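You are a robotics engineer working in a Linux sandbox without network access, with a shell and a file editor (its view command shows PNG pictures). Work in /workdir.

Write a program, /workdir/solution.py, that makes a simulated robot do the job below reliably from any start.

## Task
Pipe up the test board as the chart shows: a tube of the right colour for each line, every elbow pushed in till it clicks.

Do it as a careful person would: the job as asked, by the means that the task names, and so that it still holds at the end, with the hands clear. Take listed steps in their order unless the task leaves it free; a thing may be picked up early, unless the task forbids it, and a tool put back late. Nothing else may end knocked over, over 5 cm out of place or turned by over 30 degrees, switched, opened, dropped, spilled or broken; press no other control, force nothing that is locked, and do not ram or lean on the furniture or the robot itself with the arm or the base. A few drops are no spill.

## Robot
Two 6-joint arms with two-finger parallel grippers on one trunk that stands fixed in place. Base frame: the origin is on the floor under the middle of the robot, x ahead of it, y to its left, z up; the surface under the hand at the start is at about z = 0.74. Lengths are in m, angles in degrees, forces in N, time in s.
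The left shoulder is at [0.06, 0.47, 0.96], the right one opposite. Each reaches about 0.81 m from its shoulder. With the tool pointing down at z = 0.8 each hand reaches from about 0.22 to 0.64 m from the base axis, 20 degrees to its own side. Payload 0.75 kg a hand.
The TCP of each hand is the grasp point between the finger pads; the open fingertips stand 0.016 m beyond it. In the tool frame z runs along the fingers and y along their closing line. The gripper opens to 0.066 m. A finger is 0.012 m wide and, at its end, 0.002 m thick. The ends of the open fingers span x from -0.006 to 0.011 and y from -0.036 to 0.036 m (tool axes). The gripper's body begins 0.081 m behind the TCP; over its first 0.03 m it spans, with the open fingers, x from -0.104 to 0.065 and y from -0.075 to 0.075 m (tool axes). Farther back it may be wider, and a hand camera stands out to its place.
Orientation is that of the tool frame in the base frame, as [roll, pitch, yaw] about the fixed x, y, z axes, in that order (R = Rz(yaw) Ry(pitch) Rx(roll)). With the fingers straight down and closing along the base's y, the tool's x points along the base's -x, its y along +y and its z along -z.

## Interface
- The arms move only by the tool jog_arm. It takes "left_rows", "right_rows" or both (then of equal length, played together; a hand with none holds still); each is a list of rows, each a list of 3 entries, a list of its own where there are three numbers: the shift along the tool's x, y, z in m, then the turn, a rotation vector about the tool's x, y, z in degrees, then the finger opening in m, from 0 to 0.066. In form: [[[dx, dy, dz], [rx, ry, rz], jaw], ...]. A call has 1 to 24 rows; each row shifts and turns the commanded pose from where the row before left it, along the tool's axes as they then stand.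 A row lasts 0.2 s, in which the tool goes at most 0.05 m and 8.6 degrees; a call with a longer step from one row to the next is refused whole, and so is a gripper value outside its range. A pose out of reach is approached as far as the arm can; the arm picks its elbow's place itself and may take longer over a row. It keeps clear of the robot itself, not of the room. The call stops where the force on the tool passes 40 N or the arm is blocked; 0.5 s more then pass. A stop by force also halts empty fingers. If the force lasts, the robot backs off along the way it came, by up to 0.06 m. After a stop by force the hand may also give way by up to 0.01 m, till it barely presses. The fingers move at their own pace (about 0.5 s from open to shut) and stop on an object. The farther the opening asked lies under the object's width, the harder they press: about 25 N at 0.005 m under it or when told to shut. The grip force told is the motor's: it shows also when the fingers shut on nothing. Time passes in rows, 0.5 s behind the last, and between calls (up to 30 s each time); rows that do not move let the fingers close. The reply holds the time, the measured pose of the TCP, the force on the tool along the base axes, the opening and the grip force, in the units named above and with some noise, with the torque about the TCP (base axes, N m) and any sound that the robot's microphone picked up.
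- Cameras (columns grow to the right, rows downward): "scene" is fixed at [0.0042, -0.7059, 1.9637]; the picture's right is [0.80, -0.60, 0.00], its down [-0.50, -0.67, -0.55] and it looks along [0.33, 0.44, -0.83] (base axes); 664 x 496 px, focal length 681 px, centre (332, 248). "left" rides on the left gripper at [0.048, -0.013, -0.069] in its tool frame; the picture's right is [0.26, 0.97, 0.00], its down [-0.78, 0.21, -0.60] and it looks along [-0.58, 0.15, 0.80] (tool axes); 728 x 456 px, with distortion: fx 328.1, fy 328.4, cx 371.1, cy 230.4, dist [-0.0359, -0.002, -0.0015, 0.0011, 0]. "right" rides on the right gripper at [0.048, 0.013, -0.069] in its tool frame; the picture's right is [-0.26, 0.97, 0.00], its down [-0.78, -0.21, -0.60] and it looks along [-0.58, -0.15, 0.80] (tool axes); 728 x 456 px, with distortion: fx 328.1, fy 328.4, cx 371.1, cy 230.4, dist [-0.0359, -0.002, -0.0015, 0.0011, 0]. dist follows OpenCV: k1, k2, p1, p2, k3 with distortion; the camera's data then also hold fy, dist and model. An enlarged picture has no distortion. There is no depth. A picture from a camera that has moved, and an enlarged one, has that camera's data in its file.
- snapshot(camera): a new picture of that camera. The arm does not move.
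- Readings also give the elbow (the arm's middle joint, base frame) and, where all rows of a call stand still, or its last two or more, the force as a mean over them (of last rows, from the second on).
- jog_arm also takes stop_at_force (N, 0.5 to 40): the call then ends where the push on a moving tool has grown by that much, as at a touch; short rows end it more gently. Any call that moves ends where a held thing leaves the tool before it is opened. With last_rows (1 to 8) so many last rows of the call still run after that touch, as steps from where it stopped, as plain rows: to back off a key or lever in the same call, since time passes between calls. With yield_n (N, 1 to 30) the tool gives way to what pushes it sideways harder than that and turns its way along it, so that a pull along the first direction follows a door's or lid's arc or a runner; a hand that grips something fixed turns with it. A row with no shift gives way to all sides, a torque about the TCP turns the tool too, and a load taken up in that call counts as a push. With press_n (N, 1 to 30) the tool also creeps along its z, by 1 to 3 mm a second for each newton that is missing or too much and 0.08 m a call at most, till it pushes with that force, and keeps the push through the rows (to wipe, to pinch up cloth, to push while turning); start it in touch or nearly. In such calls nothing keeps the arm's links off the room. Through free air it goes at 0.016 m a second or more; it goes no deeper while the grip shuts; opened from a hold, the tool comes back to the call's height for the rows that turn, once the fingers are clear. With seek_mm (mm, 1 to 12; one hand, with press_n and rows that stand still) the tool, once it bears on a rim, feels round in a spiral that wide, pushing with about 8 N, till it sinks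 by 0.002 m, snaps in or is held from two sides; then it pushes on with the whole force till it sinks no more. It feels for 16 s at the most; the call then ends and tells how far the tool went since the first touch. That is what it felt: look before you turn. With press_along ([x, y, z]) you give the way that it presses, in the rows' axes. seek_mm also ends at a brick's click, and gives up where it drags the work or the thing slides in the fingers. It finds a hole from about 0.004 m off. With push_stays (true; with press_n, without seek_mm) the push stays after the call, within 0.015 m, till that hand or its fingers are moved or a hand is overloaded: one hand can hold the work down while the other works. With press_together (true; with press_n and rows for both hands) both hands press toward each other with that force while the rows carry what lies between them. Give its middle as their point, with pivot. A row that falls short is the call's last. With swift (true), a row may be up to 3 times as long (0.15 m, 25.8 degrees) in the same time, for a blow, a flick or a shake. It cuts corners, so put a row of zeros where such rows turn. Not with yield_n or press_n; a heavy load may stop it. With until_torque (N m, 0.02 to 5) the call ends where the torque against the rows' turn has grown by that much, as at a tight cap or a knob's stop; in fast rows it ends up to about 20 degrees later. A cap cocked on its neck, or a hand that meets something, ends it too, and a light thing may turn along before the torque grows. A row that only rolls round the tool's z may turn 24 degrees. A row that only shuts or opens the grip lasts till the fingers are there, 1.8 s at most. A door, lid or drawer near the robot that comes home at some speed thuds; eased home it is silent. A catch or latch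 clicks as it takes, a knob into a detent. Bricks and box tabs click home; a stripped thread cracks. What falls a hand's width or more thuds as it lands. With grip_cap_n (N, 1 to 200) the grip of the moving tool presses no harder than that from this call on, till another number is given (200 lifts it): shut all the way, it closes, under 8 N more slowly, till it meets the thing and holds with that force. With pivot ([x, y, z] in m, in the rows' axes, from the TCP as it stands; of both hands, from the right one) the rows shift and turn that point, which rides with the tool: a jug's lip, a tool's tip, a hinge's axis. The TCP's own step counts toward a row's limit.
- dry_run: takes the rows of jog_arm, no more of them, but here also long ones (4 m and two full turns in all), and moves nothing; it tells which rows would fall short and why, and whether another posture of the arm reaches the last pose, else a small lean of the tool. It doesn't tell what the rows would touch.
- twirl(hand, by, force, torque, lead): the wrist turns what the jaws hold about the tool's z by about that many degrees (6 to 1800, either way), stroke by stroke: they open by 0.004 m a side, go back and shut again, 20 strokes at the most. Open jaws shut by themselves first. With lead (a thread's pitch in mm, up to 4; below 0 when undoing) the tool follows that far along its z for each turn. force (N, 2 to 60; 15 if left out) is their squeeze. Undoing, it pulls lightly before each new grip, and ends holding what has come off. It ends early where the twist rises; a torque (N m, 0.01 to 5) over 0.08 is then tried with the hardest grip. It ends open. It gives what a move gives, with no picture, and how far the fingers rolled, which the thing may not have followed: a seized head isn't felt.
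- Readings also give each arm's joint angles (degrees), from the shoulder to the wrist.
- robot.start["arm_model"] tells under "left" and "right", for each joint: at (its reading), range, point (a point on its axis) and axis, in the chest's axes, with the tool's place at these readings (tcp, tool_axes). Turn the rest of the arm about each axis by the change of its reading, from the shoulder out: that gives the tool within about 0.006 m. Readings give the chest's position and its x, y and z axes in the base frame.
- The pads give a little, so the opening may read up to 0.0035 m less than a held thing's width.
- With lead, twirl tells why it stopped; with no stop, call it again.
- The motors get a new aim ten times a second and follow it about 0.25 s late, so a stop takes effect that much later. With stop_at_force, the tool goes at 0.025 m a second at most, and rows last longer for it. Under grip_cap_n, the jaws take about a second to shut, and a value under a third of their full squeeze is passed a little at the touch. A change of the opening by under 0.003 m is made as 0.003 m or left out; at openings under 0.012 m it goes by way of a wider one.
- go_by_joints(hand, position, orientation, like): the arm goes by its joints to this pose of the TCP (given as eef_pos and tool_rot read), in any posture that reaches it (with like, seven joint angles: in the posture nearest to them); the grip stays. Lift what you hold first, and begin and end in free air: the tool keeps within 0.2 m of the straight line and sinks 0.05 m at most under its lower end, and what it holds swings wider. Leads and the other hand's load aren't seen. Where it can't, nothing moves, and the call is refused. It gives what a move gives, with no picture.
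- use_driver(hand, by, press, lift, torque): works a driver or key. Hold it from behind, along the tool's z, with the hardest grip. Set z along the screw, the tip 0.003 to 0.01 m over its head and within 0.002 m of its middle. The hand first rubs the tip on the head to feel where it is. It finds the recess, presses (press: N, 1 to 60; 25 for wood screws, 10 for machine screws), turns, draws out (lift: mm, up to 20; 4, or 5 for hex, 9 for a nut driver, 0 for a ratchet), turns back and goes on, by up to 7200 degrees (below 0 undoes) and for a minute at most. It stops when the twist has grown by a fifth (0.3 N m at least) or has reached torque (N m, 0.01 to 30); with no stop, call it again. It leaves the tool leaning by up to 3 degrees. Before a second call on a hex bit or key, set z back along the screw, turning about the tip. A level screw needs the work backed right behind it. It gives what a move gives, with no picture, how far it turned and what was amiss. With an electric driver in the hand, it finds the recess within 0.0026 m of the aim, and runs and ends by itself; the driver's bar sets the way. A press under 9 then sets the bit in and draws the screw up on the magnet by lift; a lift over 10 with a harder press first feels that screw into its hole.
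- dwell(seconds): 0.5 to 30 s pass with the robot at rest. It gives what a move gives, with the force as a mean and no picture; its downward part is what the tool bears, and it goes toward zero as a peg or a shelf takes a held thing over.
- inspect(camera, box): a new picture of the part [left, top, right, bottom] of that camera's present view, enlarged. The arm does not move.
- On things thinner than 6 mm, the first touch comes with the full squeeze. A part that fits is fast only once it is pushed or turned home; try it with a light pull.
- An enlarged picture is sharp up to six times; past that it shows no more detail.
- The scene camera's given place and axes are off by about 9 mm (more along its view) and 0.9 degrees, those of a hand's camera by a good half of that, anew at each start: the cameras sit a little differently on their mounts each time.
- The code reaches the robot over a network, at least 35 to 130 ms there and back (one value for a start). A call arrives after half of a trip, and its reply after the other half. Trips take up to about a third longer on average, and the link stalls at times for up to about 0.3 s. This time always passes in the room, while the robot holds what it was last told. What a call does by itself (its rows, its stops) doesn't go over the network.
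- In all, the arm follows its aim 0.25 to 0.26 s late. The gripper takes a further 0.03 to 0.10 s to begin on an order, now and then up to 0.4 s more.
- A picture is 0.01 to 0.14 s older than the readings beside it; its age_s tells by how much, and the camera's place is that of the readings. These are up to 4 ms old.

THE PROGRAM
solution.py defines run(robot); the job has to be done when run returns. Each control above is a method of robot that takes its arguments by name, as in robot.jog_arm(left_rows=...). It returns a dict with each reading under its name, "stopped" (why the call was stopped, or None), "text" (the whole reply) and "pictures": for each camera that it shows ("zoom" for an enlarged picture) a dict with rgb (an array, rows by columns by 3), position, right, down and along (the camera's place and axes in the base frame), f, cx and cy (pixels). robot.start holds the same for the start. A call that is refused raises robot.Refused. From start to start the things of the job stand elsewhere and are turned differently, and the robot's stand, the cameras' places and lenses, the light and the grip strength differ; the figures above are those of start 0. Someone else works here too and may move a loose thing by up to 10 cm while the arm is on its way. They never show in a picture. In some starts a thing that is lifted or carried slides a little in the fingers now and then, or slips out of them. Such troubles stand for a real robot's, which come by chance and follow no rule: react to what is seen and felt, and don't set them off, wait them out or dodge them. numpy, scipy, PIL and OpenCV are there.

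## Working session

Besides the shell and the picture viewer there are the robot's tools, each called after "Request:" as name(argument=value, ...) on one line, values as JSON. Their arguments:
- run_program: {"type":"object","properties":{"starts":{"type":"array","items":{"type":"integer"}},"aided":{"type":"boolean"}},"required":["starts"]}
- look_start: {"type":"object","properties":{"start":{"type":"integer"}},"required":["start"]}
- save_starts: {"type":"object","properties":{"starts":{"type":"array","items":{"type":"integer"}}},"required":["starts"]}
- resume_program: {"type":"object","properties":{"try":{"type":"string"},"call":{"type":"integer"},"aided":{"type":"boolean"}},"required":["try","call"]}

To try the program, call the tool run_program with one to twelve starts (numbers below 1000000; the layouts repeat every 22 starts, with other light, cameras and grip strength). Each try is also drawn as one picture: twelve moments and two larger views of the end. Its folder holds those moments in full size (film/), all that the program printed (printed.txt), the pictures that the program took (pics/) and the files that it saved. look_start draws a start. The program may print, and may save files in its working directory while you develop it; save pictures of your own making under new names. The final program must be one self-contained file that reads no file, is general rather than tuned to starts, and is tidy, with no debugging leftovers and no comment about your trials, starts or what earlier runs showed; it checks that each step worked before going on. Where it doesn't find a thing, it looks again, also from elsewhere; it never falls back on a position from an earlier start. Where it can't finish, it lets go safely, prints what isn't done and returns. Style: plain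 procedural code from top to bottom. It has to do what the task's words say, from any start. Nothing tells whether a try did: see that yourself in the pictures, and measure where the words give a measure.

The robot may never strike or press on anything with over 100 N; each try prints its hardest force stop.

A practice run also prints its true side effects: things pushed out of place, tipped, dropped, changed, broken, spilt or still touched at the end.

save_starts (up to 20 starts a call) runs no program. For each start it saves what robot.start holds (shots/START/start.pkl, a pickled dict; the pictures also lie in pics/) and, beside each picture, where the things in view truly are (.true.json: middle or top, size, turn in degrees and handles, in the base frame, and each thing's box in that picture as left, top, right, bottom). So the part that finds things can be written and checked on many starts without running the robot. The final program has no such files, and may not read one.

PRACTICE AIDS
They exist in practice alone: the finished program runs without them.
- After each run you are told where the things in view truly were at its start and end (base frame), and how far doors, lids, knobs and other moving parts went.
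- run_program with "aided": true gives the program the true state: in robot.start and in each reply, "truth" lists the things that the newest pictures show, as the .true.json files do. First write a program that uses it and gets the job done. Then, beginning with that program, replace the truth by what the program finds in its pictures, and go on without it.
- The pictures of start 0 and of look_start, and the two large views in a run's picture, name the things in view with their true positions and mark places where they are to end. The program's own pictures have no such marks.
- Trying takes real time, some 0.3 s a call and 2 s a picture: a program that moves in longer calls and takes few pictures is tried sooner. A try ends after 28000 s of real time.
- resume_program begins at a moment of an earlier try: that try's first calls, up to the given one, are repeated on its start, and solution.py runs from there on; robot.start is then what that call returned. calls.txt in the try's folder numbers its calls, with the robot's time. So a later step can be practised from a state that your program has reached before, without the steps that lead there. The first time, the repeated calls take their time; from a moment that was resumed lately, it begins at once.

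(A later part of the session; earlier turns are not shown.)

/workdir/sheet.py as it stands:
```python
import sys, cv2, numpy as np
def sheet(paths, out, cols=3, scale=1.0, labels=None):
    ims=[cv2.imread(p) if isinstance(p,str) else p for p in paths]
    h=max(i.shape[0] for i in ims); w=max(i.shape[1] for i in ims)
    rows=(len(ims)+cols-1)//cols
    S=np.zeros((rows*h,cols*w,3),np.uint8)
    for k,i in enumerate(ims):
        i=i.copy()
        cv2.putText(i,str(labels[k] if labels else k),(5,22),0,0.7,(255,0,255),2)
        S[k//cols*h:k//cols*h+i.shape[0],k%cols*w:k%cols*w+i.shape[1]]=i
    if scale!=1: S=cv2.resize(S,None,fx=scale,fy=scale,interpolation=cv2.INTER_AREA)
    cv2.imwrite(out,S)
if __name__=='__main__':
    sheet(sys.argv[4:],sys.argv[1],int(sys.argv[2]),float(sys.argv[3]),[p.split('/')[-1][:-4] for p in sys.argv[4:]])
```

View /workdir/tmp/s1.png

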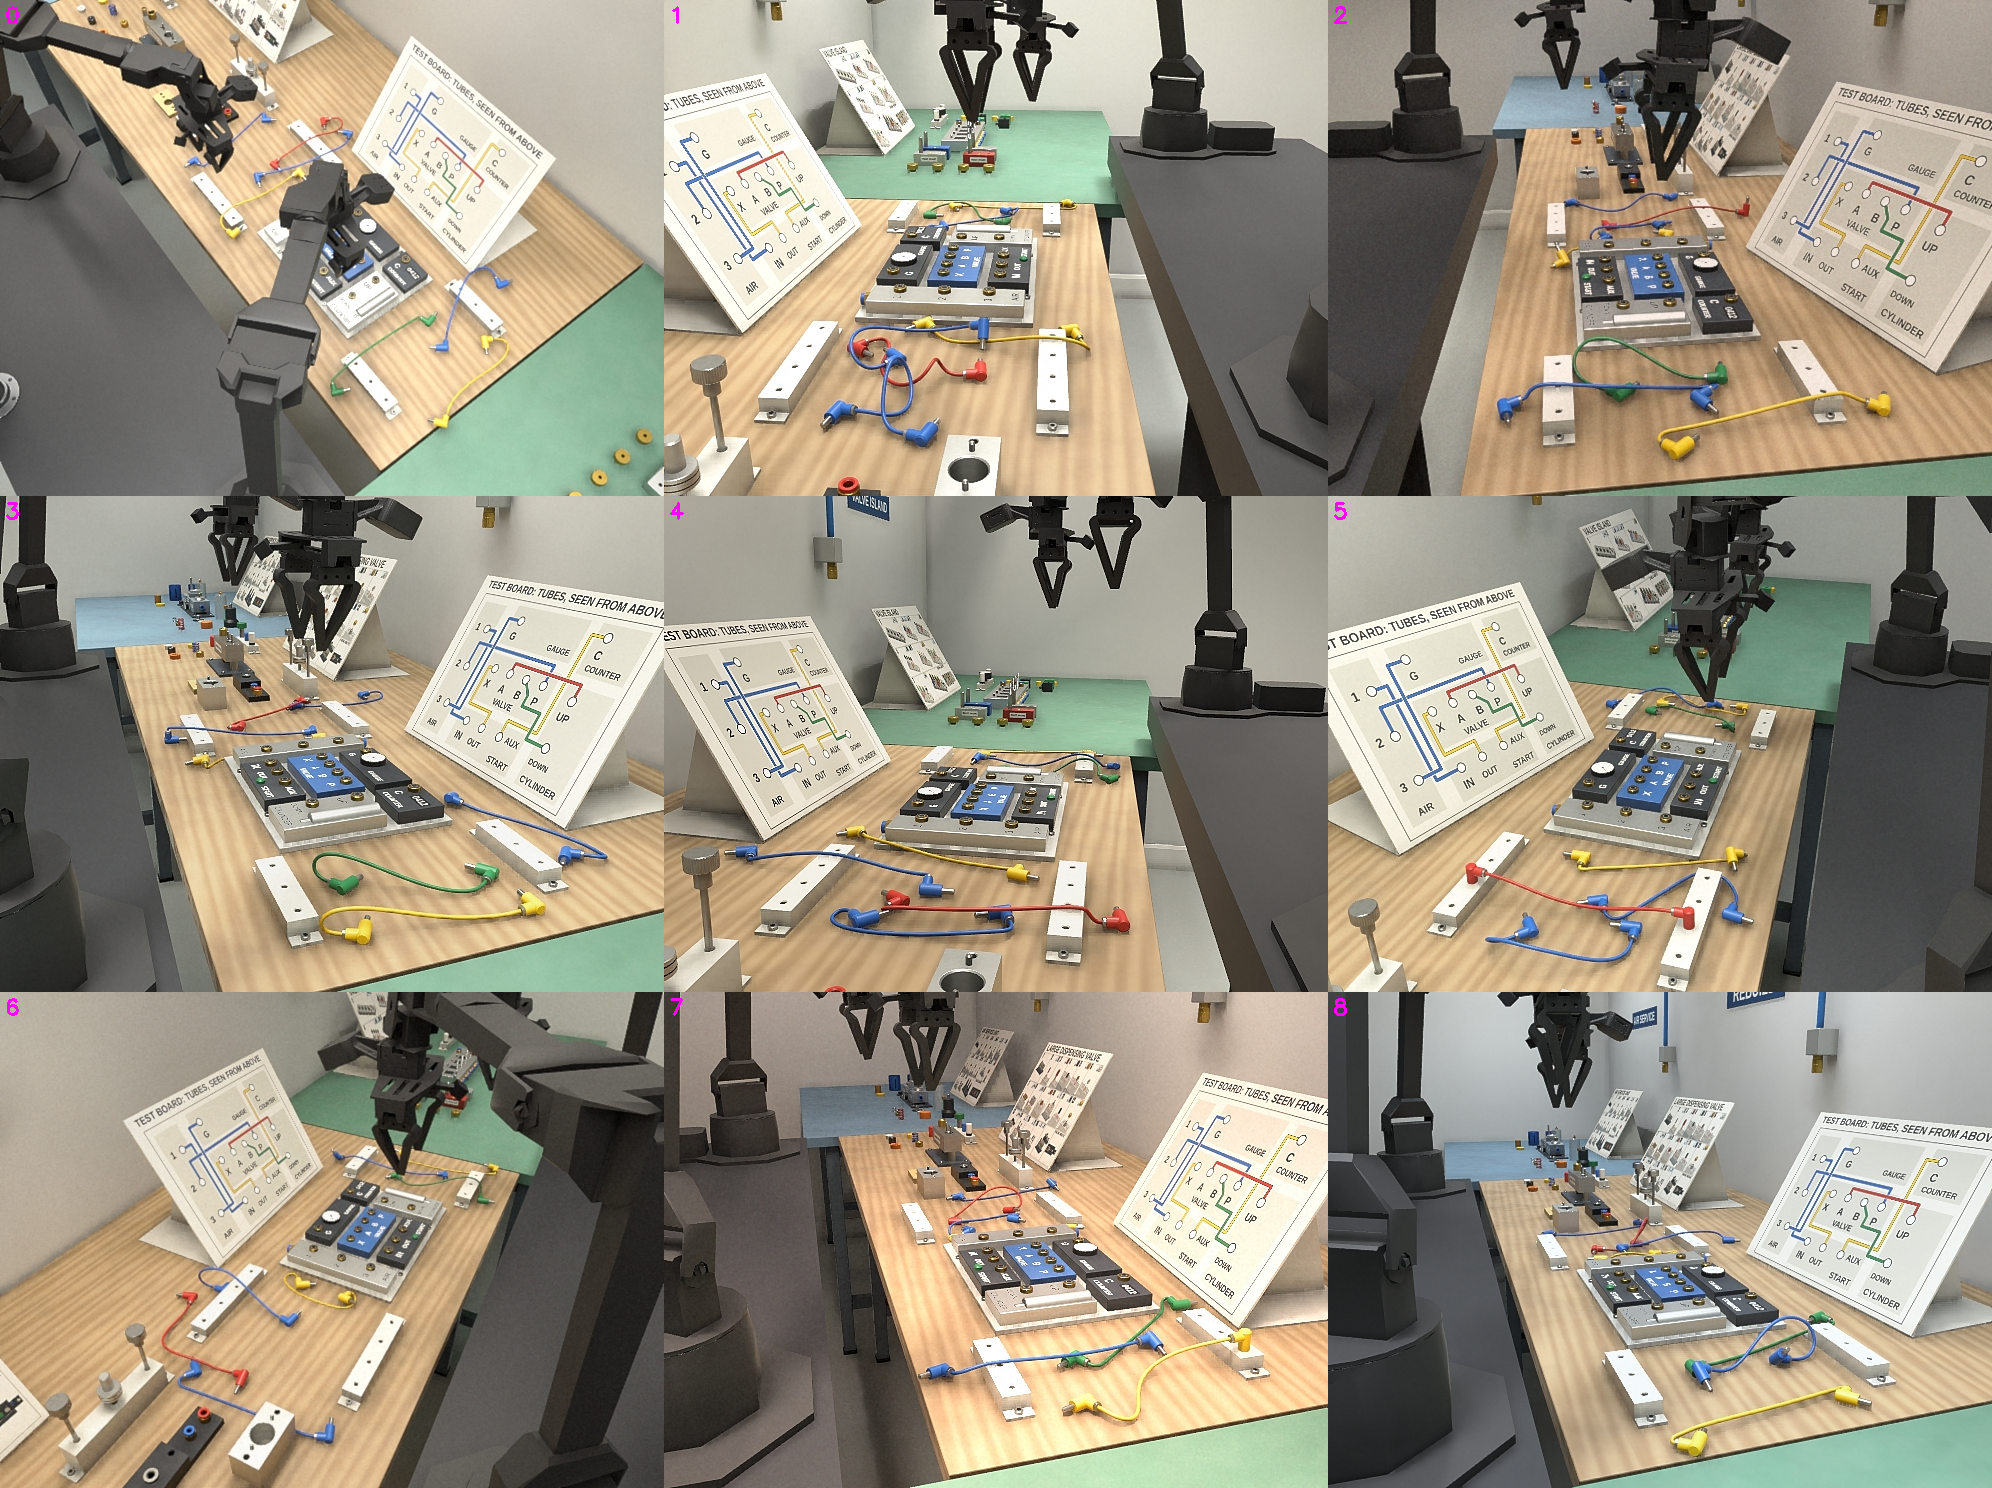

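View /workdir/tmp/s2.png

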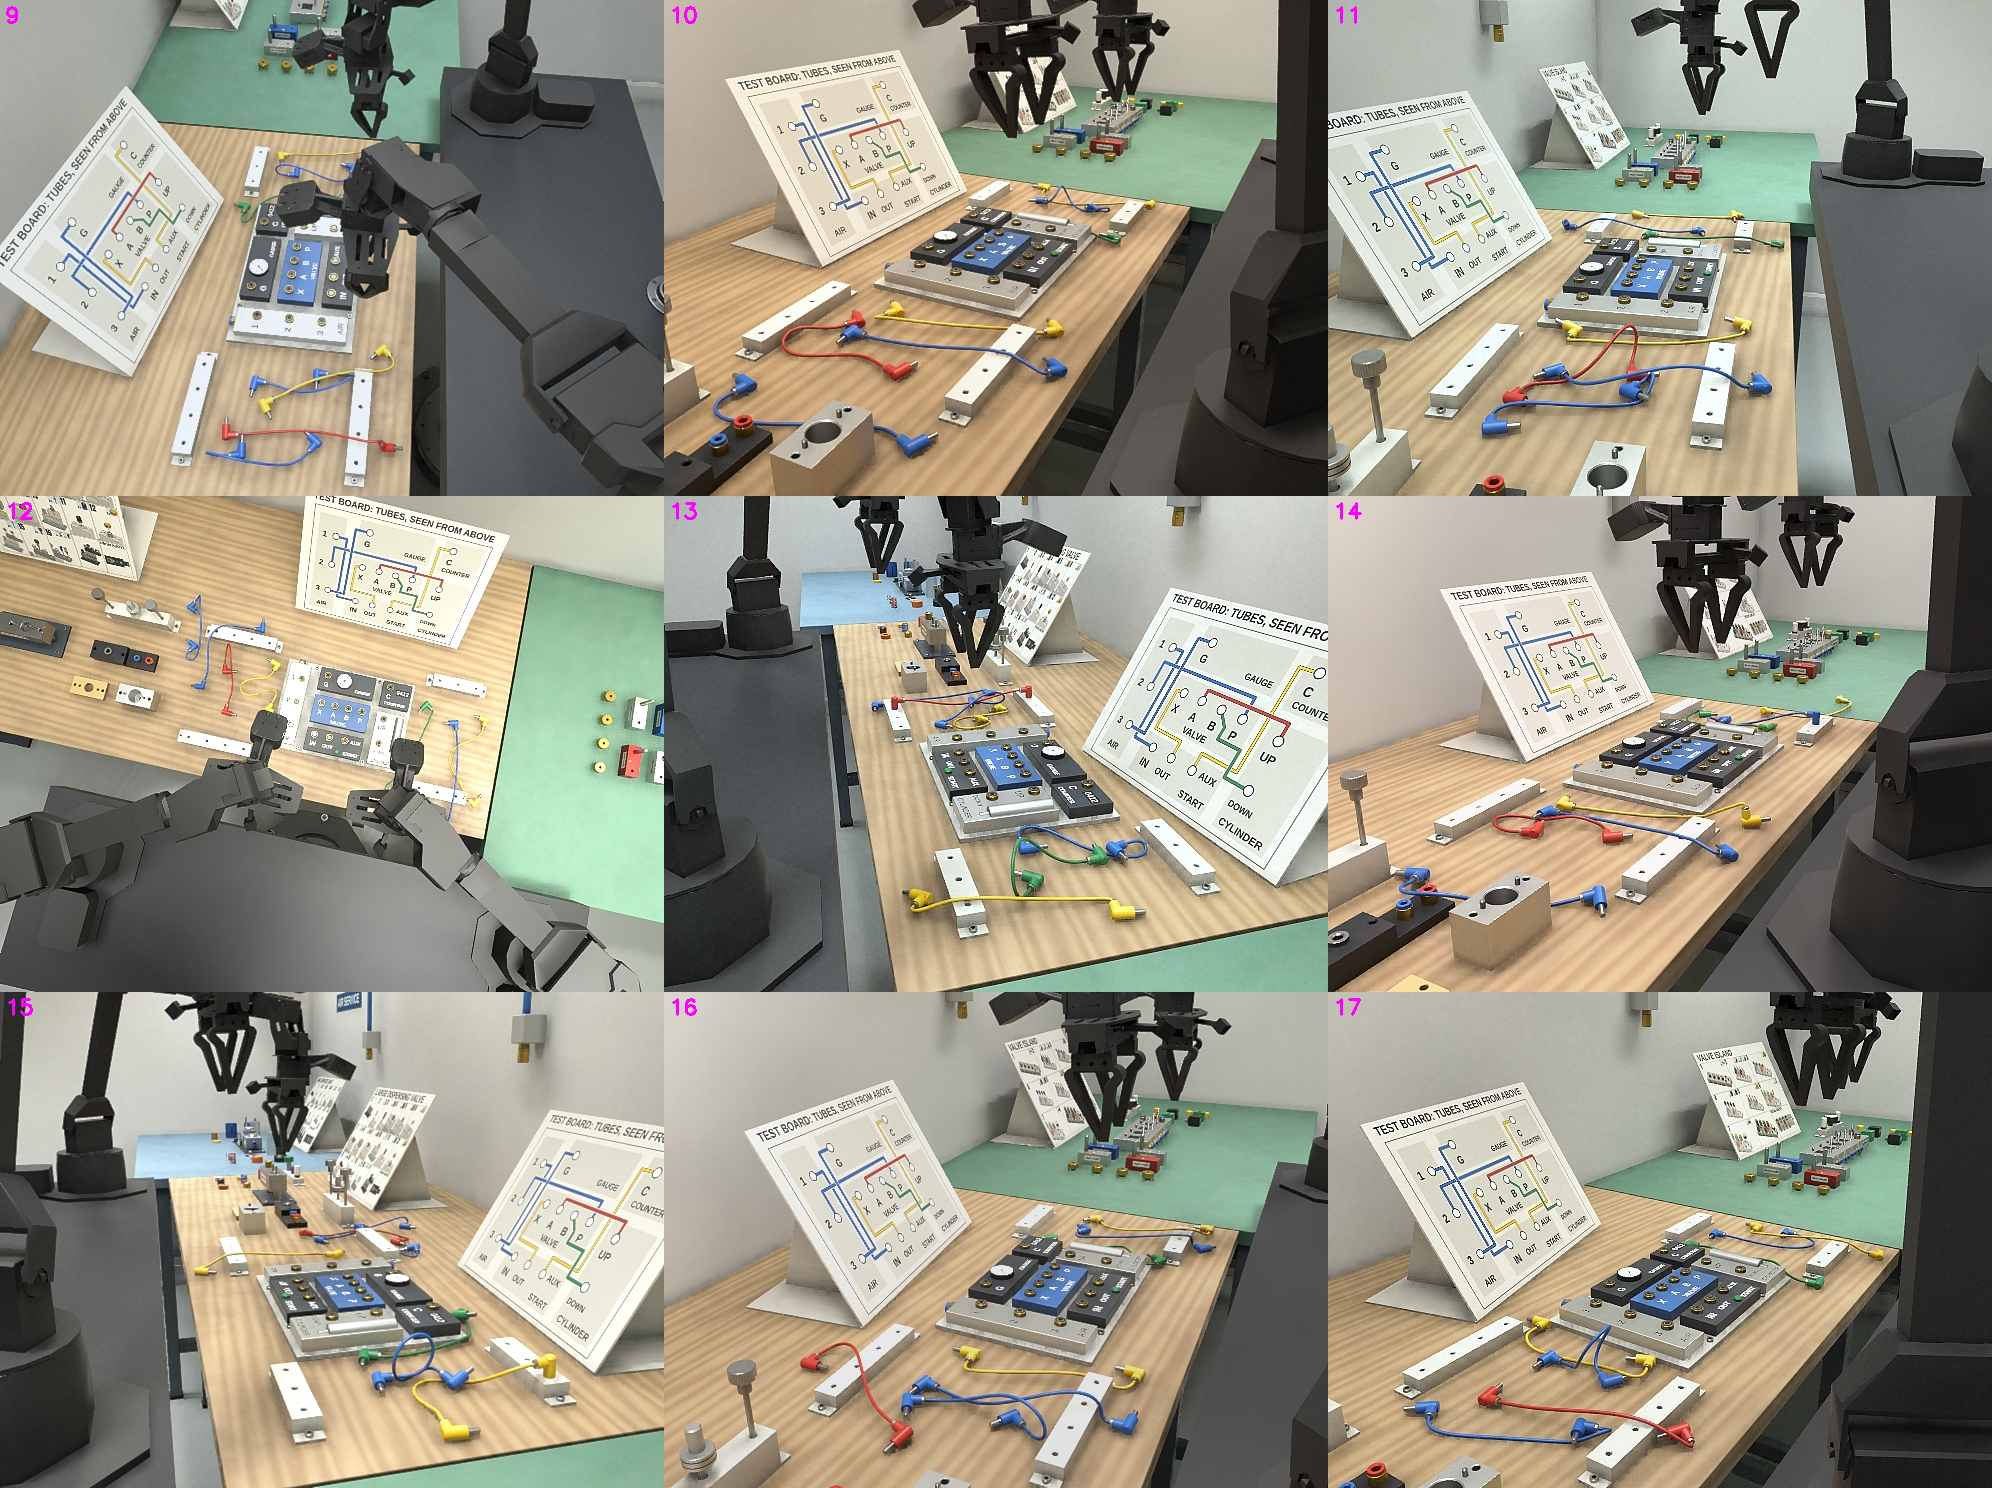

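```bash
cd /workdir; python3 -c "
import json
for i in range(20):
    seen={}
    for c in ['scene','left','right']:
        d=json.load(open(f'shots/{i}/pics/000_{c}.true.json'))
        for t in d['things']:
            seen[(t['name'],tuple(t['centre']))]=t
    print('---',i)
    for k,t in seen.items():
        if 'tube' in k[0] and 'air' in k[0]: continue
        print(' ',t['name'],t['centre'],t.get('size'),t.get('yaw'),t.get('tilt'),t.get('foot_top_z'),{a:b for a,b in t.items() if a not in ('name','centre','size','yaw','tilt','foot_top_z','box')})
" | head -150
```

```text
--- 0
  blue elbow [0.464, 0.187, 0.747] [0.013, 0.026, 0.037] -103.0 74 [0.736, 0.759] {}
  blue elbow [0.702, 0.181, 0.747] [0.013, 0.026, 0.037] 42.0 90 [0.739, 0.755] {}
  blue elbow [0.51, -0.368, 0.746] [0.013, 0.026, 0.037] -91.0 74 [0.732, 0.76] {}
  blue elbow [0.713, -0.34, 0.748] [0.013, 0.026, 0.037] -103.0 90 [0.739, 0.756] {}
  blue elbow [0.365, 0.323, 0.746] [0.013, 0.026, 0.037] -82.0 90 [0.739, 0.753] {}
  blue elbow [0.588, 0.337, 0.747] [0.013, 0.026, 0.037] -123.0 90 [0.74, 0.754] {}
  yellow elbow [0.34, 0.103, 0.751] [0.013, 0.026, 0.037] -102.0 92 [0.743, 0.759] {}
  yellow elbow [0.541, 0.141, 0.746] [0.013, 0.026, 0.037] 57.0 74 [0.733, 0.76] {}
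  yellow elbow [0.409, -0.478, 0.747] [0.013, 0.026, 0.037] -74.0 74 [0.735, 0.759] {}
  yellow elbow [0.586, -0.426, 0.746] [0.013, 0.026, 0.037] -85.0 74 [0.733, 0.76] {}
--- 1
  blue elbow [0.388, 0.217, 0.754] [0.013, 0.026, 0.037] -129.0 39 [0.731, 0.776] {}
  blue elbow [0.485, 0.264, 0.747] [0.013, 0.026, 0.037] 73.0 91 [0.74, 0.753] {}
  blue elbow [0.38, -0.297, 0.747] [0.013, 0.026, 0.037] -112.0 92 [0.739, 0.755] {}
  blue elbow [0.499, -0.204, 0.747] [0.013, 0.026, 0.037] 43.0 91 [0.739, 0.754] {}
  blue elbow [0.423, 0.397, 0.746] [0.013, 0.026, 0.037] -18.0 90 [0.739, 0.753] {}
  blue elbow [0.508, 0.383, 0.747] [0.013, 0.026, 0.037] -13.0 90 [0.739, 0.755] {}
  yellow elbow [0.285, 0.199, 0.749] [0.013, 0.026, 0.037] 138.0 95 [0.738, 0.76] {}
  yellow elbow [0.462, 0.191, 0.746] [0.013, 0.026, 0.037] 97.0 85 [0.736, 0.756] {}
  yellow elbow [0.276, -0.353, 0.747] [0.013, 0.026, 0.037] -45.0 90 [0.74, 0.753] {}
  yellow elbow [0.482, -0.316, 0.746] [0.013, 0.026, 0.037] -152.0 90 [0.739, 0.753] {}
--- 2
  blue elbow [0.378, 0.173, 0.746] [0.013, 0.026, 0.037] -151.0 90 [0.739, 0.753] {}
  blue elbow [0.489, 0.214, 0.747] [0.013, 0.026, 0.037] -160.0 90 [0.74, 0.753] {}
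  blue elbow [0.256, -0.32, 0.748] [0.013, 0.026, 0.037] -168.0 90 [0.739, 0.757] {}
  blue elbow [0.458, -0.329, 0.748] [0.013, 0.026, 0.037] -112.0 85 [0.738, 0.757] {}
  blue elbow [0.329, 0.361, 0.747] [0.013, 0.026, 0.037] 130.0 90 [0.74, 0.754] {}
  blue elbow [0.533, 0.392, 0.747] [0.013, 0.026, 0.037] -37.0 90 [0.739, 0.755] {}
  yellow elbow [0.305, 0.068, 0.756] [0.013, 0.026, 0.037] -97.0 128 [0.735, 0.776] {}
  yellow elbow [0.481, 0.173, 0.746] [0.013, 0.026, 0.037] -120.0 90 [0.739, 0.753] {}
  yellow elbow [0.416, -0.391, 0.746] [0.013, 0.026, 0.037] 130.0 90 [0.739, 0.753] {}
  yellow elbow [0.631, -0.351, 0.748] [0.013, 0.026, 0.037] -26.0 90 [0.739, 0.757] {}
--- 3
  blue elbow [0.267, 0.232, 0.753] [0.013, 0.026, 0.037] -97.0 90 [0.739, 0.766] {}
  blue elbow [0.495, 0.209, 0.746] [0.013, 0.026, 0.037] 166.0 90 [0.739, 0.753] {}
  blue elbow [0.588, -0.142, 0.746] [0.013, 0.026, 0.037] -179.0 74 [0.733, 0.76] {}
  blue elbow [0.624, -0.33, 0.747] [0.013, 0.026, 0.037] 141.0 89 [0.739, 0.755] {}
  blue elbow [0.513, 0.352, 0.747] [0.013, 0.026, 0.037] 127.0 90 [0.739, 0.755] {}
  blue elbow [0.675, 0.383, 0.748] [0.013, 0.026, 0.037] 177.0 90 [0.739, 0.756] {}
  yellow elbow [0.284, 0.112, 0.746] [0.013, 0.026, 0.037] -151.0 78 [0.734, 0.758] {}
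  yellow elbow [0.491, 0.158, 0.746] [0.013, 0.026, 0.037] -92.0 90 [0.739, 0.753] {}
  yellow elbow [0.353, -0.372, 0.746] [0.013, 0.026, 0.037] 150.0 90 [0.739, 0.753] {}
  yellow elbow [0.525, -0.387, 0.746] [0.013, 0.026, 0.037] -180.0 90 [0.739, 0.753] {}
--- 4
  blue elbow [0.442, 0.226, 0.748] [0.013, 0.026, 0.037] 109.0 87 [0.738, 0.759] {}
  blue elbow [0.694, 0.178, 0.746] [0.013, 0.026, 0.037] 120.0 90 [0.739, 0.754] {}
  blue elbow [0.253, -0.322, 0.747] [0.013, 0.026, 0.037] -76.0 74 [0.735, 0.759] {}
  blue elbow [0.499, -0.318, 0.748] [0.013, 0.026, 0.037] 76.0 74 [0.736, 0.759] {}
  blue elbow [0.373, 0.275, 0.746] [0.013, 0.026, 0.037] 115.0 90 [0.739, 0.753] {}
  blue elbow [0.493, 0.296, 0.747] [0.013, 0.026, 0.037] -140.0 89 [0.74, 0.754] {}
  yellow elbow [0.355, 0.172, 0.747] [0.013, 0.026, 0.037] 74.0 90 [0.74, 0.753] {}
  yellow elbow [0.589, 0.09, 0.747] [0.013, 0.026, 0.037] -53.0 90 [0.739, 0.755] {}
  yellow elbow [0.288, -0.411, 0.747] [0.013, 0.026, 0.037] 88.0 90 [0.74, 0.753] {}
  yellow elbow [0.49, -0.366, 0.746] [0.013, 0.026, 0.037] -92.0 90 [0.739, 0.753] {}
--- 5
  blue elbow [0.255, 0.213, 0.746] [0.013, 0.026, 0.037] -99.0 90 [0.739, 0.753] {}
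  blue elbow [0.424, 0.248, 0.747] [0.013, 0.026, 0.037] -62.0 90 [0.74, 0.754] {}
  blue elbow [0.41, -0.374, 0.749] [0.013, 0.026, 0.037] -75.0 56 [0.729, 0.77] {}
  blue elbow [0.604, -0.326, 0.747] [0.013, 0.026, 0.037] 58.0 90 [0.74, 0.753] {}
  blue elbow [0.375, 0.277, 0.746] [0.013, 0.026, 0.037] 96.0 90 [0.739, 0.753] {}
  blue elbow [0.487, 0.303, 0.746] [0.013, 0.026, 0.037] 43.0 90 [0.739, 0.753] {}
  yellow elbow [0.277, 0.114, 0.748] [0.013, 0.026, 0.037] 152.0 75 [0.735, 0.762] {}
  yellow elbow [0.481, 0.169, 0.746] [0.013, 0.026, 0.037] 93.0 90 [0.739, 0.753] {}
  yellow elbow [0.365, -0.386, 0.746] [0.013, 0.026, 0.037] 99.0 90 [0.739, 0.753] {}
  yellow elbow [0.51, -0.367, 0.746] [0.013, 0.026, 0.037] -83.0 90 [0.739, 0.753] {}
--- 6
  blue elbow [0.461, 0.228, 0.746] [0.013, 0.026, 0.037] -8.0 90 [0.739, 0.753] {}
  blue elbow [0.604, 0.217, 0.746] [0.013, 0.026, 0.037] -25.0 87 [0.737, 0.755] {}
  blue elbow [0.375, -0.325, 0.746] [0.013, 0.026, 0.037] -158.0 90 [0.739, 0.753] {}
  blue elbow [0.631, -0.285, 0.76] [0.013, 0.026, 0.037] -95.0 142 [0.737, 0.782] {}
  blue elbow [0.313, 0.386, 0.746] [0.013, 0.026, 0.037] 20.0 90 [0.739, 0.753] {}
  blue elbow [0.54, 0.388, 0.747] [0.013, 0.026, 0.037] -124.0 90 [0.74, 0.753] {}
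  yellow elbow [0.39, 0.146, 0.749] [0.013, 0.026, 0.037] -43.0 102 [0.738, 0.761] {}
  yellow elbow [0.48, 0.144, 0.746] [0.013, 0.026, 0.037] -102.0 83 [0.736, 0.757] {}
  yellow elbow [0.284, -0.411, 0.749] [0.013, 0.026, 0.037] 167.0 103 [0.737, 0.761] {}
  yellow elbow [0.5, -0.373, 0.751] [0.013, 0.026, 0.037] 162.0 109 [0.737, 0.765] {}
--- 7
  blue elbow [0.426, 0.127, 0.746] [0.013, 0.026, 0.037] 165.0 81 [0.734, 0.758] {}
  blue elbow [0.536, 0.165, 0.747] [0.013, 0.026, 0.037] -138.0 90 [0.74, 0.754] {}
  blue elbow [0.287, -0.331, 0.749] [0.013, 0.026, 0.037] 98.0 94 [0.738, 0.76] {}
  blue elbow [0.541, -0.338, 0.747] [0.013, 0.026, 0.037] 92.0 74 [0.736, 0.759] {}
  blue elbow [0.456, 0.329, 0.746] [0.013, 0.026, 0.037] -106.0 86 [0.736, 0.756] {}
  blue elbow [0.678, 0.354, 0.748] [0.013, 0.026, 0.037] -21.0 63 [0.73, 0.767] {}
  yellow elbow [0.41, 0.088, 0.746] [0.013, 0.026, 0.037] 112.0 90 [0.739, 0.753] {}
  yellow elbow [0.607, 0.068, 0.754] [0.013, 0.026, 0.037] 70.0 96 [0.741, 0.766] {}
  yellow elbow [0.414, -0.43, 0.747] [0.013, 0.026, 0.037] 109.0 90 [0.739, 0.755] {}
  yellow elbow [0.616, -0.395, 0.765] [0.013, 0.026, 0.037] 90.0 2 [0.746, 0.785] {}
--- 8
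  blue elbow [0.44, 0.215, 0.747] [0.013, 0.026, 0.037] -83.0 79 [0.737, 0.758] {}
  blue elbow [0.667, 0.23, 0.746] [0.013, 0.026, 0.037] 74.0 90 [0.739, 0.753] {}
  blue elbow [0.385, -0.312, 0.749] [0.013, 0.026, 0.037] -35.0 60 [0.73, 0.768] {}
  blue elbow [0.49, -0.299, 0.755] [0.013, 0.026, 0.037] 79.0 135 [0.736, 0.775] {}
  blue elbow [0.315, 0.374, 0.747] [0.013, 0.026, 0.037] 120.0 90 [0.74, 0.754] {}
  blue elbow [0.53, 0.414, 0.751] [0.013, 0.026, 0.037] 69.0 109 [0.737, 0.765] {}
  yellow elbow [0.374, 0.168, 0.746] [0.013, 0.026, 0.037] -109.0 90 [0.739, 0.753] {}
  yellow elbow [0.49, 0.168, 0.746] [0.013, 0.026, 0.037] 9.0 90 [0.739, 0.753] {}
  yellow elbow [0.328, -0.415, 0.746] [0.013, 0.026, 0.037] 141.0 90 [0.739, 0.753] {}
  yellow elbow [0.52, -0.394, 0.746] [0.013, 0.026, 0.037] 40.0 90 [0.739, 0.753] {}
--- 9
  blue elbow [0.375, 0.175, 0.746] [0.013, 0.026, 0.037] -177.0 90 [0.739, 0.753] {}
  blue elbow [0.478, 0.201, 0.746] [0.013, 0.026, 0.037] 176.0 90 [0.739, 0.753] {}
  blue elbow [0.377, -0.332, 0.746] [0.013, 0.026, 0.037] 78.0 90 [0.739, 0.753] {}
  blue elbow [0.492, -0.308, 0.746] [0.013, 0.026, 0.037] 5.0 90 [0.739, 0.753] {}
  blue elbow [0.38, 0.28, 0.746] [0.013, 0.026, 0.037] 54.0 90 [0.739, 0.753] {}
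  blue elbow [0.49, 0.303, 0.746] [0.013, 0.026, 0.037] 10.0 90 [0.739, 0.753] {}
  yellow elbow [0.275, 0.117, 0.746] [0.013, 0.026, 0.037] 139.0 90 [0.739, 0.753] {}
  yellow elbow [0.451, 0.234, 0.746] [0.013, 0.026, 0.037] -145.0 90 [0.739, 0.753] {}
  yellow elbow [0.309, -0.384, 0.748] [0.013, 0.026, 0.037] -33.0 90 [0.739, 0.756] {}
  yellow elbow [0.521, -0.344, 0.746] [0.013, 0.026, 0.037] -162.0 90 [0.739, 0.753] {}
--- 10
  blue elbow [0.301, 0.259, 0.747] [0.013, 0.026, 0.037] -121.0 90 [0.739, 0.755] {}
  blue elbow [0.538, 0.304, 0.746] [0.013, 0.026, 0.037] -180.0 90 [0.739, 0.753] {}
  blue elbow [0.424, -0.265, 0.75] [0.013, 0.026, 0.037] -126.0 105 [0.737, 0.763] {}
  blue elbow [0.529, -0.265, 0.748] [0.013, 0.026, 0.037] -64.0 90 [0.739, 0.756] {}
  blue elbow [0.367, 0.431, 0.746] [0.013, 0.026, 0.037] -23.0 90 [0.739, 0.753] {}
  blue elbow [0.586, 0.437, 0.747] [0.013, 0.026, 0.037] -100.0 90 [0.74, 0.753] {}
  yellow elbow [0.334, 0.175, 0.747] [0.013, 0.026, 0.037] -134.0 90 [0.74, 0.754] {}
  yellow elbow [0.536, 0.221, 0.746] [0.013, 0.026, 0.037] 52.0 90 [0.739, 0.753] {}
  yellow elbow [0.34, -0.348, 0.746] [0.013, 0.026, 0.037] -2.0 90 [0.74, 0.753] {}
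  yellow elbow [0.559, -0.347, 0.746] [0.013, 0.026, 0.037] 97.0 90 [0.74, 0.753] {}
--- 11
  blue elbow [0.262, 0.219, 0.747] [0.013, 0.026, 0.037] -153.0 90 [0.739, 0.756] {}
  blue elbow [0.487, 0.246, 0.747] [0.013, 0.026, 0.037] -46.0 90 [0.74, 0.754] {}
  blue elbow [0.39, -0.312, 0.746] [0.013, 0.026, 0.037] -131.0 90 [0.74, 0.753] {}
  blue elbow [0.636, -0.29, 0.756] [0.013, 0.026, 0.037] -95.0 133 [0.738, 0.774] {}
  blue elbow [0.383, 0.263, 0.747] [0.013, 0.026, 0.037] -86.0 92 [0.739, 0.755] {}
  blue elbow [0.503, 0.344, 0.746] [0.013, 0.026, 0.037] -70.0 90 [0.739, 0.753] {}
  yellow elbow [0.291, 0.081, 0.748] [0.013, 0.026, 0.037] 139.0 100 [0.738, 0.759] {}
  yellow elbow [0.504, 0.138, 0.75] [0.013, 0.026, 0.037] 145.0 108 [0.737, 0.764] {}
  yellow elbow [0.324, -0.428, 0.746] [0.013, 0.026, 0.037] 145.0 74 [0.732, 0.761] {}
  yellow elbow [0.519, -0.41, 0.746] [0.013, 0.026, 0.037] -127.0 78 [0.732, 0.759] {}
--- 12
  blue elbow [0.486, 0.374, 0.746] [0.013, 0.026, 0.037] -135.0 74 [0.732, 0.76] {}
  blue elbow [0.668, 0.261, 0.746] [0.013, 0.026, 0.037] 98.0 90 [0.739, 0.753] {}
  blue elbow [0.298, -0.277, 0.757] [0.013, 0.026, 0.037] -3.0 143 [0.736, 0.777] {}
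  blue elbow [0.522, -0.255, 0.747] [0.013, 0.026, 0.037] 15.0 90 [0.739, 0.755] {}
  blue elbow [0.578, 0.421, 0.747] [0.013, 0.026, 0.037] -25.0 90 [0.739, 0.756] {}
  blue elbow [0.674, 0.431, 0.746] [0.013, 0.026, 0.037] -22.0 90 [0.739, 0.753] {}
  yellow elbow [0.465, 0.18, 0.75] [0.013, 0.026, 0.037] 120.0 99 [0.738, 0.762] {}
  yellow elbow [0.574, 0.208, 0.747] [0.013, 0.026, 0.037] -16.0 90 [0.74, 0.754] {}
  yellow elbow [0.358, -0.345, 0.747] [0.013, 0.026, 0.037] -115.0 90 [0.739, 0.755] {}
  yellow elbow [0.55, -0.323, 0.746] [0.013, 0.026, 0.037] 175.0 90 [0.739, 0.753] {}
--- 13
  blue elbow [0.388, 0.146, 0.746] [0.013, 0.026, 0.037] 36.0 89 [0.738, 0.754] {}
  blue elbow [0.467, 0.247, 0.746] [0.013, 0.026, 0.037] -48.0 82 [0.734, 0.757] {}
  blue elbow [0.411, -0.286, 0.747] [0.013, 0.026, 0.037] -92.0 90 [0.739, 0.754] {}
  blue elbow [0.51, -0.333, 0.751] [0.013, 0.026, 0.037] 150.0 94 [0.743, 0.76] {}
  blue elbow [0.277, 0.272, 0.747] [0.013, 0.026, 0.037] -174.0 89 [0.739, 0.756] {}
  blue elbow [0.52, 0.309, 0.746] [0.013, 0.026, 0.037] 88.0 90 [0.739, 0.753] {}Exception ignored on flushing sys.stdout:
BrokenPipeError: [Errno 32] Broken pipe
```

```bash
cd /workdir; python3 -c "
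import pickle,numpy as np,json
from scipy.spatial.transform import Rotation as Ro
np.set_printoptions(precision=4,suppress=True,linewidth=200)
names=set()
for i in range(20):
    d=pickle.load(open(f'shots/{i}/start.pkl','rb'))
    for h in ['left','right']:
        p=d['pictures'][h]; R=Ro.from_euler('xyz',d[h+'_tool_rot'],degrees=True).as_matrix()
        print(i,h,R.T@(p['position']-d[h+'_eef_pos']),R.T@p['along'],R.T@p['right'],p['f'],p['cx'],p['cy'],p['dist'],d['arm_model'][h]['point'][1])
    for c in ['scene','left','right']:
        t=json.load(open(f'shots/{i}/pics/000_{c}.true.json'))['things']
        names|={x['name'] for x in t}
print(names)
from sheet import sheet
sheet([f'shots/{i}/pics/000_{h}.png' for i in range(1,5) for h in ['right','left']],'tmp/s1.png',2,1.0)
"; cat shots/0/pics/000_right.true.json
```

```text
0 left [ 0.0476 -0.0134 -0.0703] [-0.5768  0.1523  0.8025] [0.2554 0.9668 0.0002] 328.1 371.1 230.4 [-0.0359 -0.002  -0.0015  0.0011  0.    ] [0.06, 0.47, 0.0]
0 right [ 0.048   0.0125 -0.0679] [-0.5767 -0.1518  0.8027] [-0.2551  0.9669 -0.0004] 328.1 371.1 230.4 [-0.0359 -0.002  -0.0015  0.0011  0.    ] [0.06, -0.47, 0.0]
1 left [ 0.0488 -0.0125 -0.0702] [-0.5766  0.1536  0.8024] [ 0.256   0.9666 -0.0009] 328.1 371.1 230.4 [-0.0359 -0.002  -0.0015  0.0011  0.    ] [0.06, 0.47, 0.0]
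1 right [ 0.0478  0.0129 -0.0682] [-0.5761 -0.1516  0.8032] [-0.2559  0.9667 -0.0012] 328.1 371.1 230.4 [-0.0359 -0.002  -0.0015  0.0011  0.    ] [0.06, -0.47, 0.0]
2 left [ 0.0485 -0.0129 -0.0704] [-0.578   0.1543  0.8013] [ 0.2569  0.9664 -0.0009] 328.1 371.1 230.4 [-0.0359 -0.002  -0.0015  0.0011  0.    ] [0.06, 0.47, 0.0]
2 right [ 0.0479  0.013  -0.0683] [-0.5781 -0.1513  0.8018] [-0.2547  0.967  -0.001 ] 328.1 371.1 230.4 [-0.0359 -0.002  -0.0015  0.0011  0.    ] [0.06, -0.47, 0.0]
3 left [ 0.048  -0.0117 -0.0704] [-0.5775  0.1525  0.8019] [0.2565 0.9665 0.0009] 328.1 371.1 230.4 [-0.0359 -0.002  -0.0015  0.0011  0.    ] [0.06, 0.47, 0.0]
3 right [ 0.0478  0.0131 -0.0678] [-0.5771 -0.1528  0.8023] [-0.2548  0.967   0.0009] 328.1 371.1 230.4 [-0.0359 -0.002  -0.0015  0.0011  0.    ] [0.06, -0.47, 0.0]
4 left [ 0.0475 -0.0117 -0.0706] [-0.5761  0.1534  0.8029] [ 0.255   0.9669 -0.0016] 328.1 371.1 230.4 [-0.0359 -0.002  -0.0015  0.0011  0.    ] [0.06, 0.47, 0.0]
4 right [ 0.0474  0.013  -0.0676] [-0.5773 -0.1509  0.8025] [-0.2561  0.9666 -0.0025] 328.1 371.1 230.4 [-0.0359 -0.002  -0.0015  0.0011  0.    ] [0.06, -0.47, 0.0]
5 left [ 0.0479 -0.0137 -0.0708] [-0.5767  0.1514  0.8028] [0.2549 0.9669 0.0007] 328.1 371.1 230.4 [-0.0359 -0.002  -0.0015  0.0011  0.    ] [0.06, 0.47, 0.0]
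5 right [ 0.048   0.0122 -0.068 ] [-0.576  -0.1521  0.8031] [-0.2557  0.9668 -0.0003] 328.1 371.1 230.4 [-0.0359 -0.002  -0.0015  0.0011  0.    ] [0.06, -0.47, 0.0]
6 left [ 0.0493 -0.0128 -0.0694] [-0.5763  0.1531  0.8027] [ 0.2558  0.9668 -0.0008] 328.1 371.1 230.4 [-0.0359 -0.002  -0.0015  0.0011  0.    ] [0.06, 0.47, 0.0]
6 right [ 0.0481  0.0131 -0.0683] [-0.5761 -0.1534  0.8027] [-0.2566  0.9665  0.0004] 328.1 371.1 230.4 [-0.0359 -0.002  -0.0015  0.0011  0.    ] [0.06, -0.47, 0.0]
7 left [ 0.0469 -0.013  -0.0703] [-0.5758  0.1529  0.8031] [ 0.2566  0.9666 -0.    ] 328.1 371.1 230.4 [-0.0359 -0.002  -0.0015  0.0011  0.    ] [0.06, 0.47, 0.0]
7 right [ 0.0475  0.0123 -0.0681] [-0.5757 -0.152   0.8034] [-0.2564  0.9665 -0.0007] 328.1 371.1 230.4 [-0.0359 -0.002  -0.0015  0.0011  0.    ] [0.06, -0.47, 0.0]
8 left [ 0.0496 -0.0134 -0.0694] [-0.5776  0.1538  0.8017] [ 0.2566  0.9665 -0.0005] 328.1 371.1 230.4 [-0.0359 -0.002  -0.0015  0.0011  0.    ] [0.06, 0.47, 0.0]
8 right [ 0.0481  0.0127 -0.0685] [-0.5787 -0.1527  0.8011] [-0.2555  0.9668 -0.0002] 328.1 371.1 230.4 [-0.0359 -0.002  -0.0015  0.0011  0.    ] [0.06, -0.47, 0.0]
9 left [ 0.0487 -0.0128 -0.0707] [-0.5763  0.1526  0.8027] [ 0.2546  0.967  -0.001 ] 328.1 371.1 230.4 [-0.0359 -0.002  -0.0015  0.0011  0.    ] [0.06, 0.47, 0.0]
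9 right [ 0.0483  0.0126 -0.0676] [-0.5768 -0.1522  0.8026] [-0.2561  0.9667 -0.0007] 328.1 371.1 230.4 [-0.0359 -0.002  -0.0015  0.0011  0.    ] [0.06, -0.47, 0.0]
10 left [ 0.0485 -0.0131 -0.0701] [-0.5768  0.153   0.8025] [ 0.2551  0.9669 -0.0009] 328.1 371.1 230.4 [-0.0359 -0.002  -0.0015  0.0011  0.    ] [0.06, 0.47, 0.0]
10 right [ 0.0479  0.013  -0.0682] [-0.5777 -0.1533  0.8017] [-0.2569  0.9664 -0.0002] 328.1 371.1 230.4 [-0.0359 -0.002  -0.0015  0.0011  0.    ] [0.06, -0.47, 0.0]
11 left [ 0.0478 -0.0134 -0.0703] [-0.5782  0.1523  0.8016] [0.2565 0.9666 0.0013] 328.1 371.1 230.4 [-0.0359 -0.002  -0.0015  0.0011  0.    ] [0.06, 0.47, 0.0]
11 right [ 0.0479  0.0124 -0.0682] [-0.5778 -0.152   0.8019] [-0.2548  0.967  -0.0004] 328.1 371.1 230.4 [-0.0359 -0.002  -0.0015  0.0011  0.    ] [0.06, -0.47, 0.0]
12 left [ 0.048  -0.0129 -0.0703] [-0.5782  0.1526  0.8015] [0.2569 0.9665 0.0014] 328.1 371.1 230.4 [-0.0359 -0.002  -0.0015  0.0011  0.    ] [0.06, 0.47, 0.0]
12 right [ 0.0476  0.0129 -0.0682] [-0.578  -0.153   0.8015] [-0.2555  0.9668  0.0004] 328.1 371.1 230.4 [-0.0359 -0.002  -0.0015  0.0011  0.    ] [0.06, -0.47, 0.0]
13 left [ 0.0481 -0.0133 -0.0703] [-0.577   0.1526  0.8023] [ 0.2556  0.9668 -0.    ] 328.1 371.1 230.4 [-0.0359 -0.002  -0.0015  0.0011  0.    ] [0.06, 0.47, 0.0]
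13 right [ 0.0482  0.0126 -0.0681] [-0.5768 -0.1533  0.8024] [-0.2558  0.9668  0.0009] 328.1 371.1 230.4 [-0.0359 -0.002  -0.0015  0.0011  0.    ] [0.06, -0.47, 0.0]
14 left [ 0.0477 -0.0138 -0.0707] [-0.5758  0.1515  0.8034] [0.2553 0.9669 0.0006] 328.1 371.1 230.4 [-0.0359 -0.002  -0.0015  0.0011  0.    ] [0.06, 0.47, 0.0]
14 right [ 0.0482  0.0124 -0.0677] [-0.5768 -0.1535  0.8023] [-0.2563  0.9666  0.0006] 328.1 371.1 230.4 [-0.0359 -0.002  -0.0015  0.0011  0.    ] [0.06, -0.47, 0.0]
15 left [ 0.0484 -0.0129 -0.0707] [-0.5765  0.1523  0.8028] [ 0.2552  0.9669 -0.    ] 328.1 371.1 230.4 [-0.0359 -0.002  -0.0015  0.0011  0.    ] [0.06, 0.47, 0.0]
15 right [ 0.0482  0.013  -0.0678] [-0.5772 -0.153   0.8022] [-0.2573  0.9664 -0.0007] 328.1 371.1 230.4 [-0.0359 -0.002  -0.0015  0.0011  0.    ] [0.06, -0.47, 0.0]
16 left [ 0.0476 -0.012  -0.0704] [-0.5761  0.1526  0.803 ] [ 0.2548  0.967  -0.001 ] 328.1 371.1 230.4 [-0.0359 -0.002  -0.0015  0.0011  0.    ] [0.06, 0.47, 0.0]
16 right [ 0.0476  0.0129 -0.068 ] [-0.5766 -0.1526  0.8026] [-0.2563  0.9666 -0.0003] 328.1 371.1 230.4 [-0.0359 -0.002  -0.0015  0.0011  0.    ] [0.06, -0.47, 0.0]
17 left [ 0.0471 -0.012  -0.0702] [-0.5758  0.1516  0.8033] [0.2549 0.967  0.0001] 328.1 371.1 230.4 [-0.0359 -0.002  -0.0015  0.0011  0.    ] [0.06, 0.47, 0.0]
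17 right [ 0.0474  0.0125 -0.0681] [-0.5766 -0.1534  0.8025] [-0.2567  0.9665  0.0003] 328.1 371.1 230.4 [-0.0359 -0.002  -0.0015  0.0011  0.    ] [0.06, -0.47, 0.0]
18 left [ 0.0487 -0.0127 -0.07  ] [-0.5762  0.1522  0.803 ] [0.2565 0.9665 0.0008] 328.1 371.1 230.4 [-0.0359 -0.002  -0.0015  0.0011  0.    ] [0.06, 0.47, 0.0]
18 right [ 0.0478  0.0129 -0.0682] [-0.5775 -0.1533  0.802 ] [-0.2556  0.9668  0.0007] 328.1 371.1 230.4 [-0.0359 -0.002  -0.0015  0.0011  0.    ] [0.06, -0.47, 0.0]
19 left [ 0.0482 -0.0129 -0.0703] [-0.5772  0.1518  0.8023] [0.255  0.9669 0.0005] 328.1 371.1 230.4 [-0.0359 -0.002  -0.0015  0.0011  0.    ] [0.06, 0.47, 0.0]
19 right [ 0.0478  0.0125 -0.0684] [-0.5763 -0.1537  0.8027] [-0.2571  0.9663  0.0005] 328.1 371.1 230.4 [-0.0359 -0.002  -0.0015  0.0011  0.    ] [0.06, -0.47, 0.0]
{'yellow air tube', 'blue air tube', 'red air tube', 'yellow elbow', 'blue elbow'}
{"time_s": 0.0, "things": [{"name": "blue air tube", "centre": [0.59, 0.162, 0.755], "corners": [[0.479, 0.194, 0.75], [0.696, 0.162, 0.749], [0.7, 0.165, 0.749], [0.479, 0.194, 0.75]], "top_z": 0.763}, {"name": "blue elbow", "centre": [0.464, 0.187, 0.747], "size": [0.013, 0.026, 0.037], "yaw": -103.0, "tilt": 74, "foot_top_z": [0.736, 0.759]}, {"name": "blue elbow", "centre": [0.702, 0.181, 0.747], "size": [0.013, 0.026, 0.037], "yaw": 42.0, "tilt": 90, "foot_top_z": [0.739, 0.755]}, {"name": "blue air tube", "centre": [0.623, -0.318, 0.755], "corners": [[0.527, -0.369, 0.746], [0.527, -0.369, 0.746], [0.704, -0.326, 0.75], [0.696, -0.293, 0.754]], "top_z": 0.767, "box": [306, 236, 401, 322]}, {"name": "blue elbow", "centre": [0.51, -0.368, 0.746], "size": [0.013, 0.026, 0.037], "yaw": -91.0, "tilt": 74, "foot_top_z": [0.732, 0.76], "box": [285, 211, 306, 240]}, {"name": "blue elbow",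 "centre": [0.713, -0.34, 0.748], "size": [0.013, 0.026, 0.037], "yaw": -103.0, "tilt": 90, "foot_top_z": [0.739, 0.756], "box": [364, 313, 381, 332]}, {"name": "blue air tube", "centre": [0.485, 0.333, 0.743], "corners": [[0.378, 0.313, 0.745], [0.382, 0.305, 0.745], [0.588, 0.357, 0.747], [0.588, 0.361, 0.745]], "top_z": 0.747}, {"name": "blue elbow", "centre": [0.365, 0.323, 0.746], "size": [0.013, 0.026, 0.037], "yaw": -82.0, "tilt": 90, "foot_top_z": [0.739, 0.753]}, {"name": "blue elbow", "centre": [0.588, 0.337, 0.747], "size": [0.013, 0.026, 0.037], "yaw": -123.0, "tilt": 90, "foot_top_z": [0.74, 0.754]}, {"name": "yellow air tube", "centre": [0.415, 0.147, 0.751], "corners": [[0.326, 0.135, 0.757], [0.326, 0.112, 0.752], [0.529, 0.153, 0.747], [0.529, 0.153, 0.747]], "top_z": 0.763}, {"name": "yellow elbow", "centre": [0.34, 0.103, 0.751], "size": [0.013, 0.026, 0.037], "yaw": -102.0, "tilt": 92, "foot_top_z": [0.743, 0.759]}, {"name": "yellow elbow", "centre": [0.541, 0.141, 0.746], "size": [0.013, 0.026, 0.037], "yaw": 57.0, "tilt": 74, "foot_top_z": [0.733, 0.76], "box": [747, 133, 757, 141]}, {"name": "yellow air tube", "centre": [0.535, -0.459, 0.744], "corners": [[0.426, -0.481, 0.749], [0.426, -0.481, 0.749], [0.617, -0.447, 0.745], [0.607, -0.424, 0.746]], "top_z": 0.749, "box": [183, 193, 296, 296]}, {"name": "yellow elbow", "centre": [0.409, -0.478, 0.747], "size": [0.013, 0.026, 0.037], "yaw": -74.0, "tilt": 74, "foot_top_z": [0.735, 0.759], "box": [160, 165, 186, 198]}, {"name": "yellow elbow", "centre": [0.586, -0.426, 0.746], "size": [0.013, 0.026, 0.037], "yaw": -85.0, "tilt": 74, "foot_top_z": [0.733, 0.76], "box": [274, 269, 300, 289]}, {"name": "red air tube", "centre": [0.641, 0.212, 0.753], "corners": [[0.531, 0.211, 0.748], [0.531, 0.211, 0.748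], [0.72, 0.214, 0.744], [0.713, 0.237, 0.751]], "top_z": 0.763}]}
```

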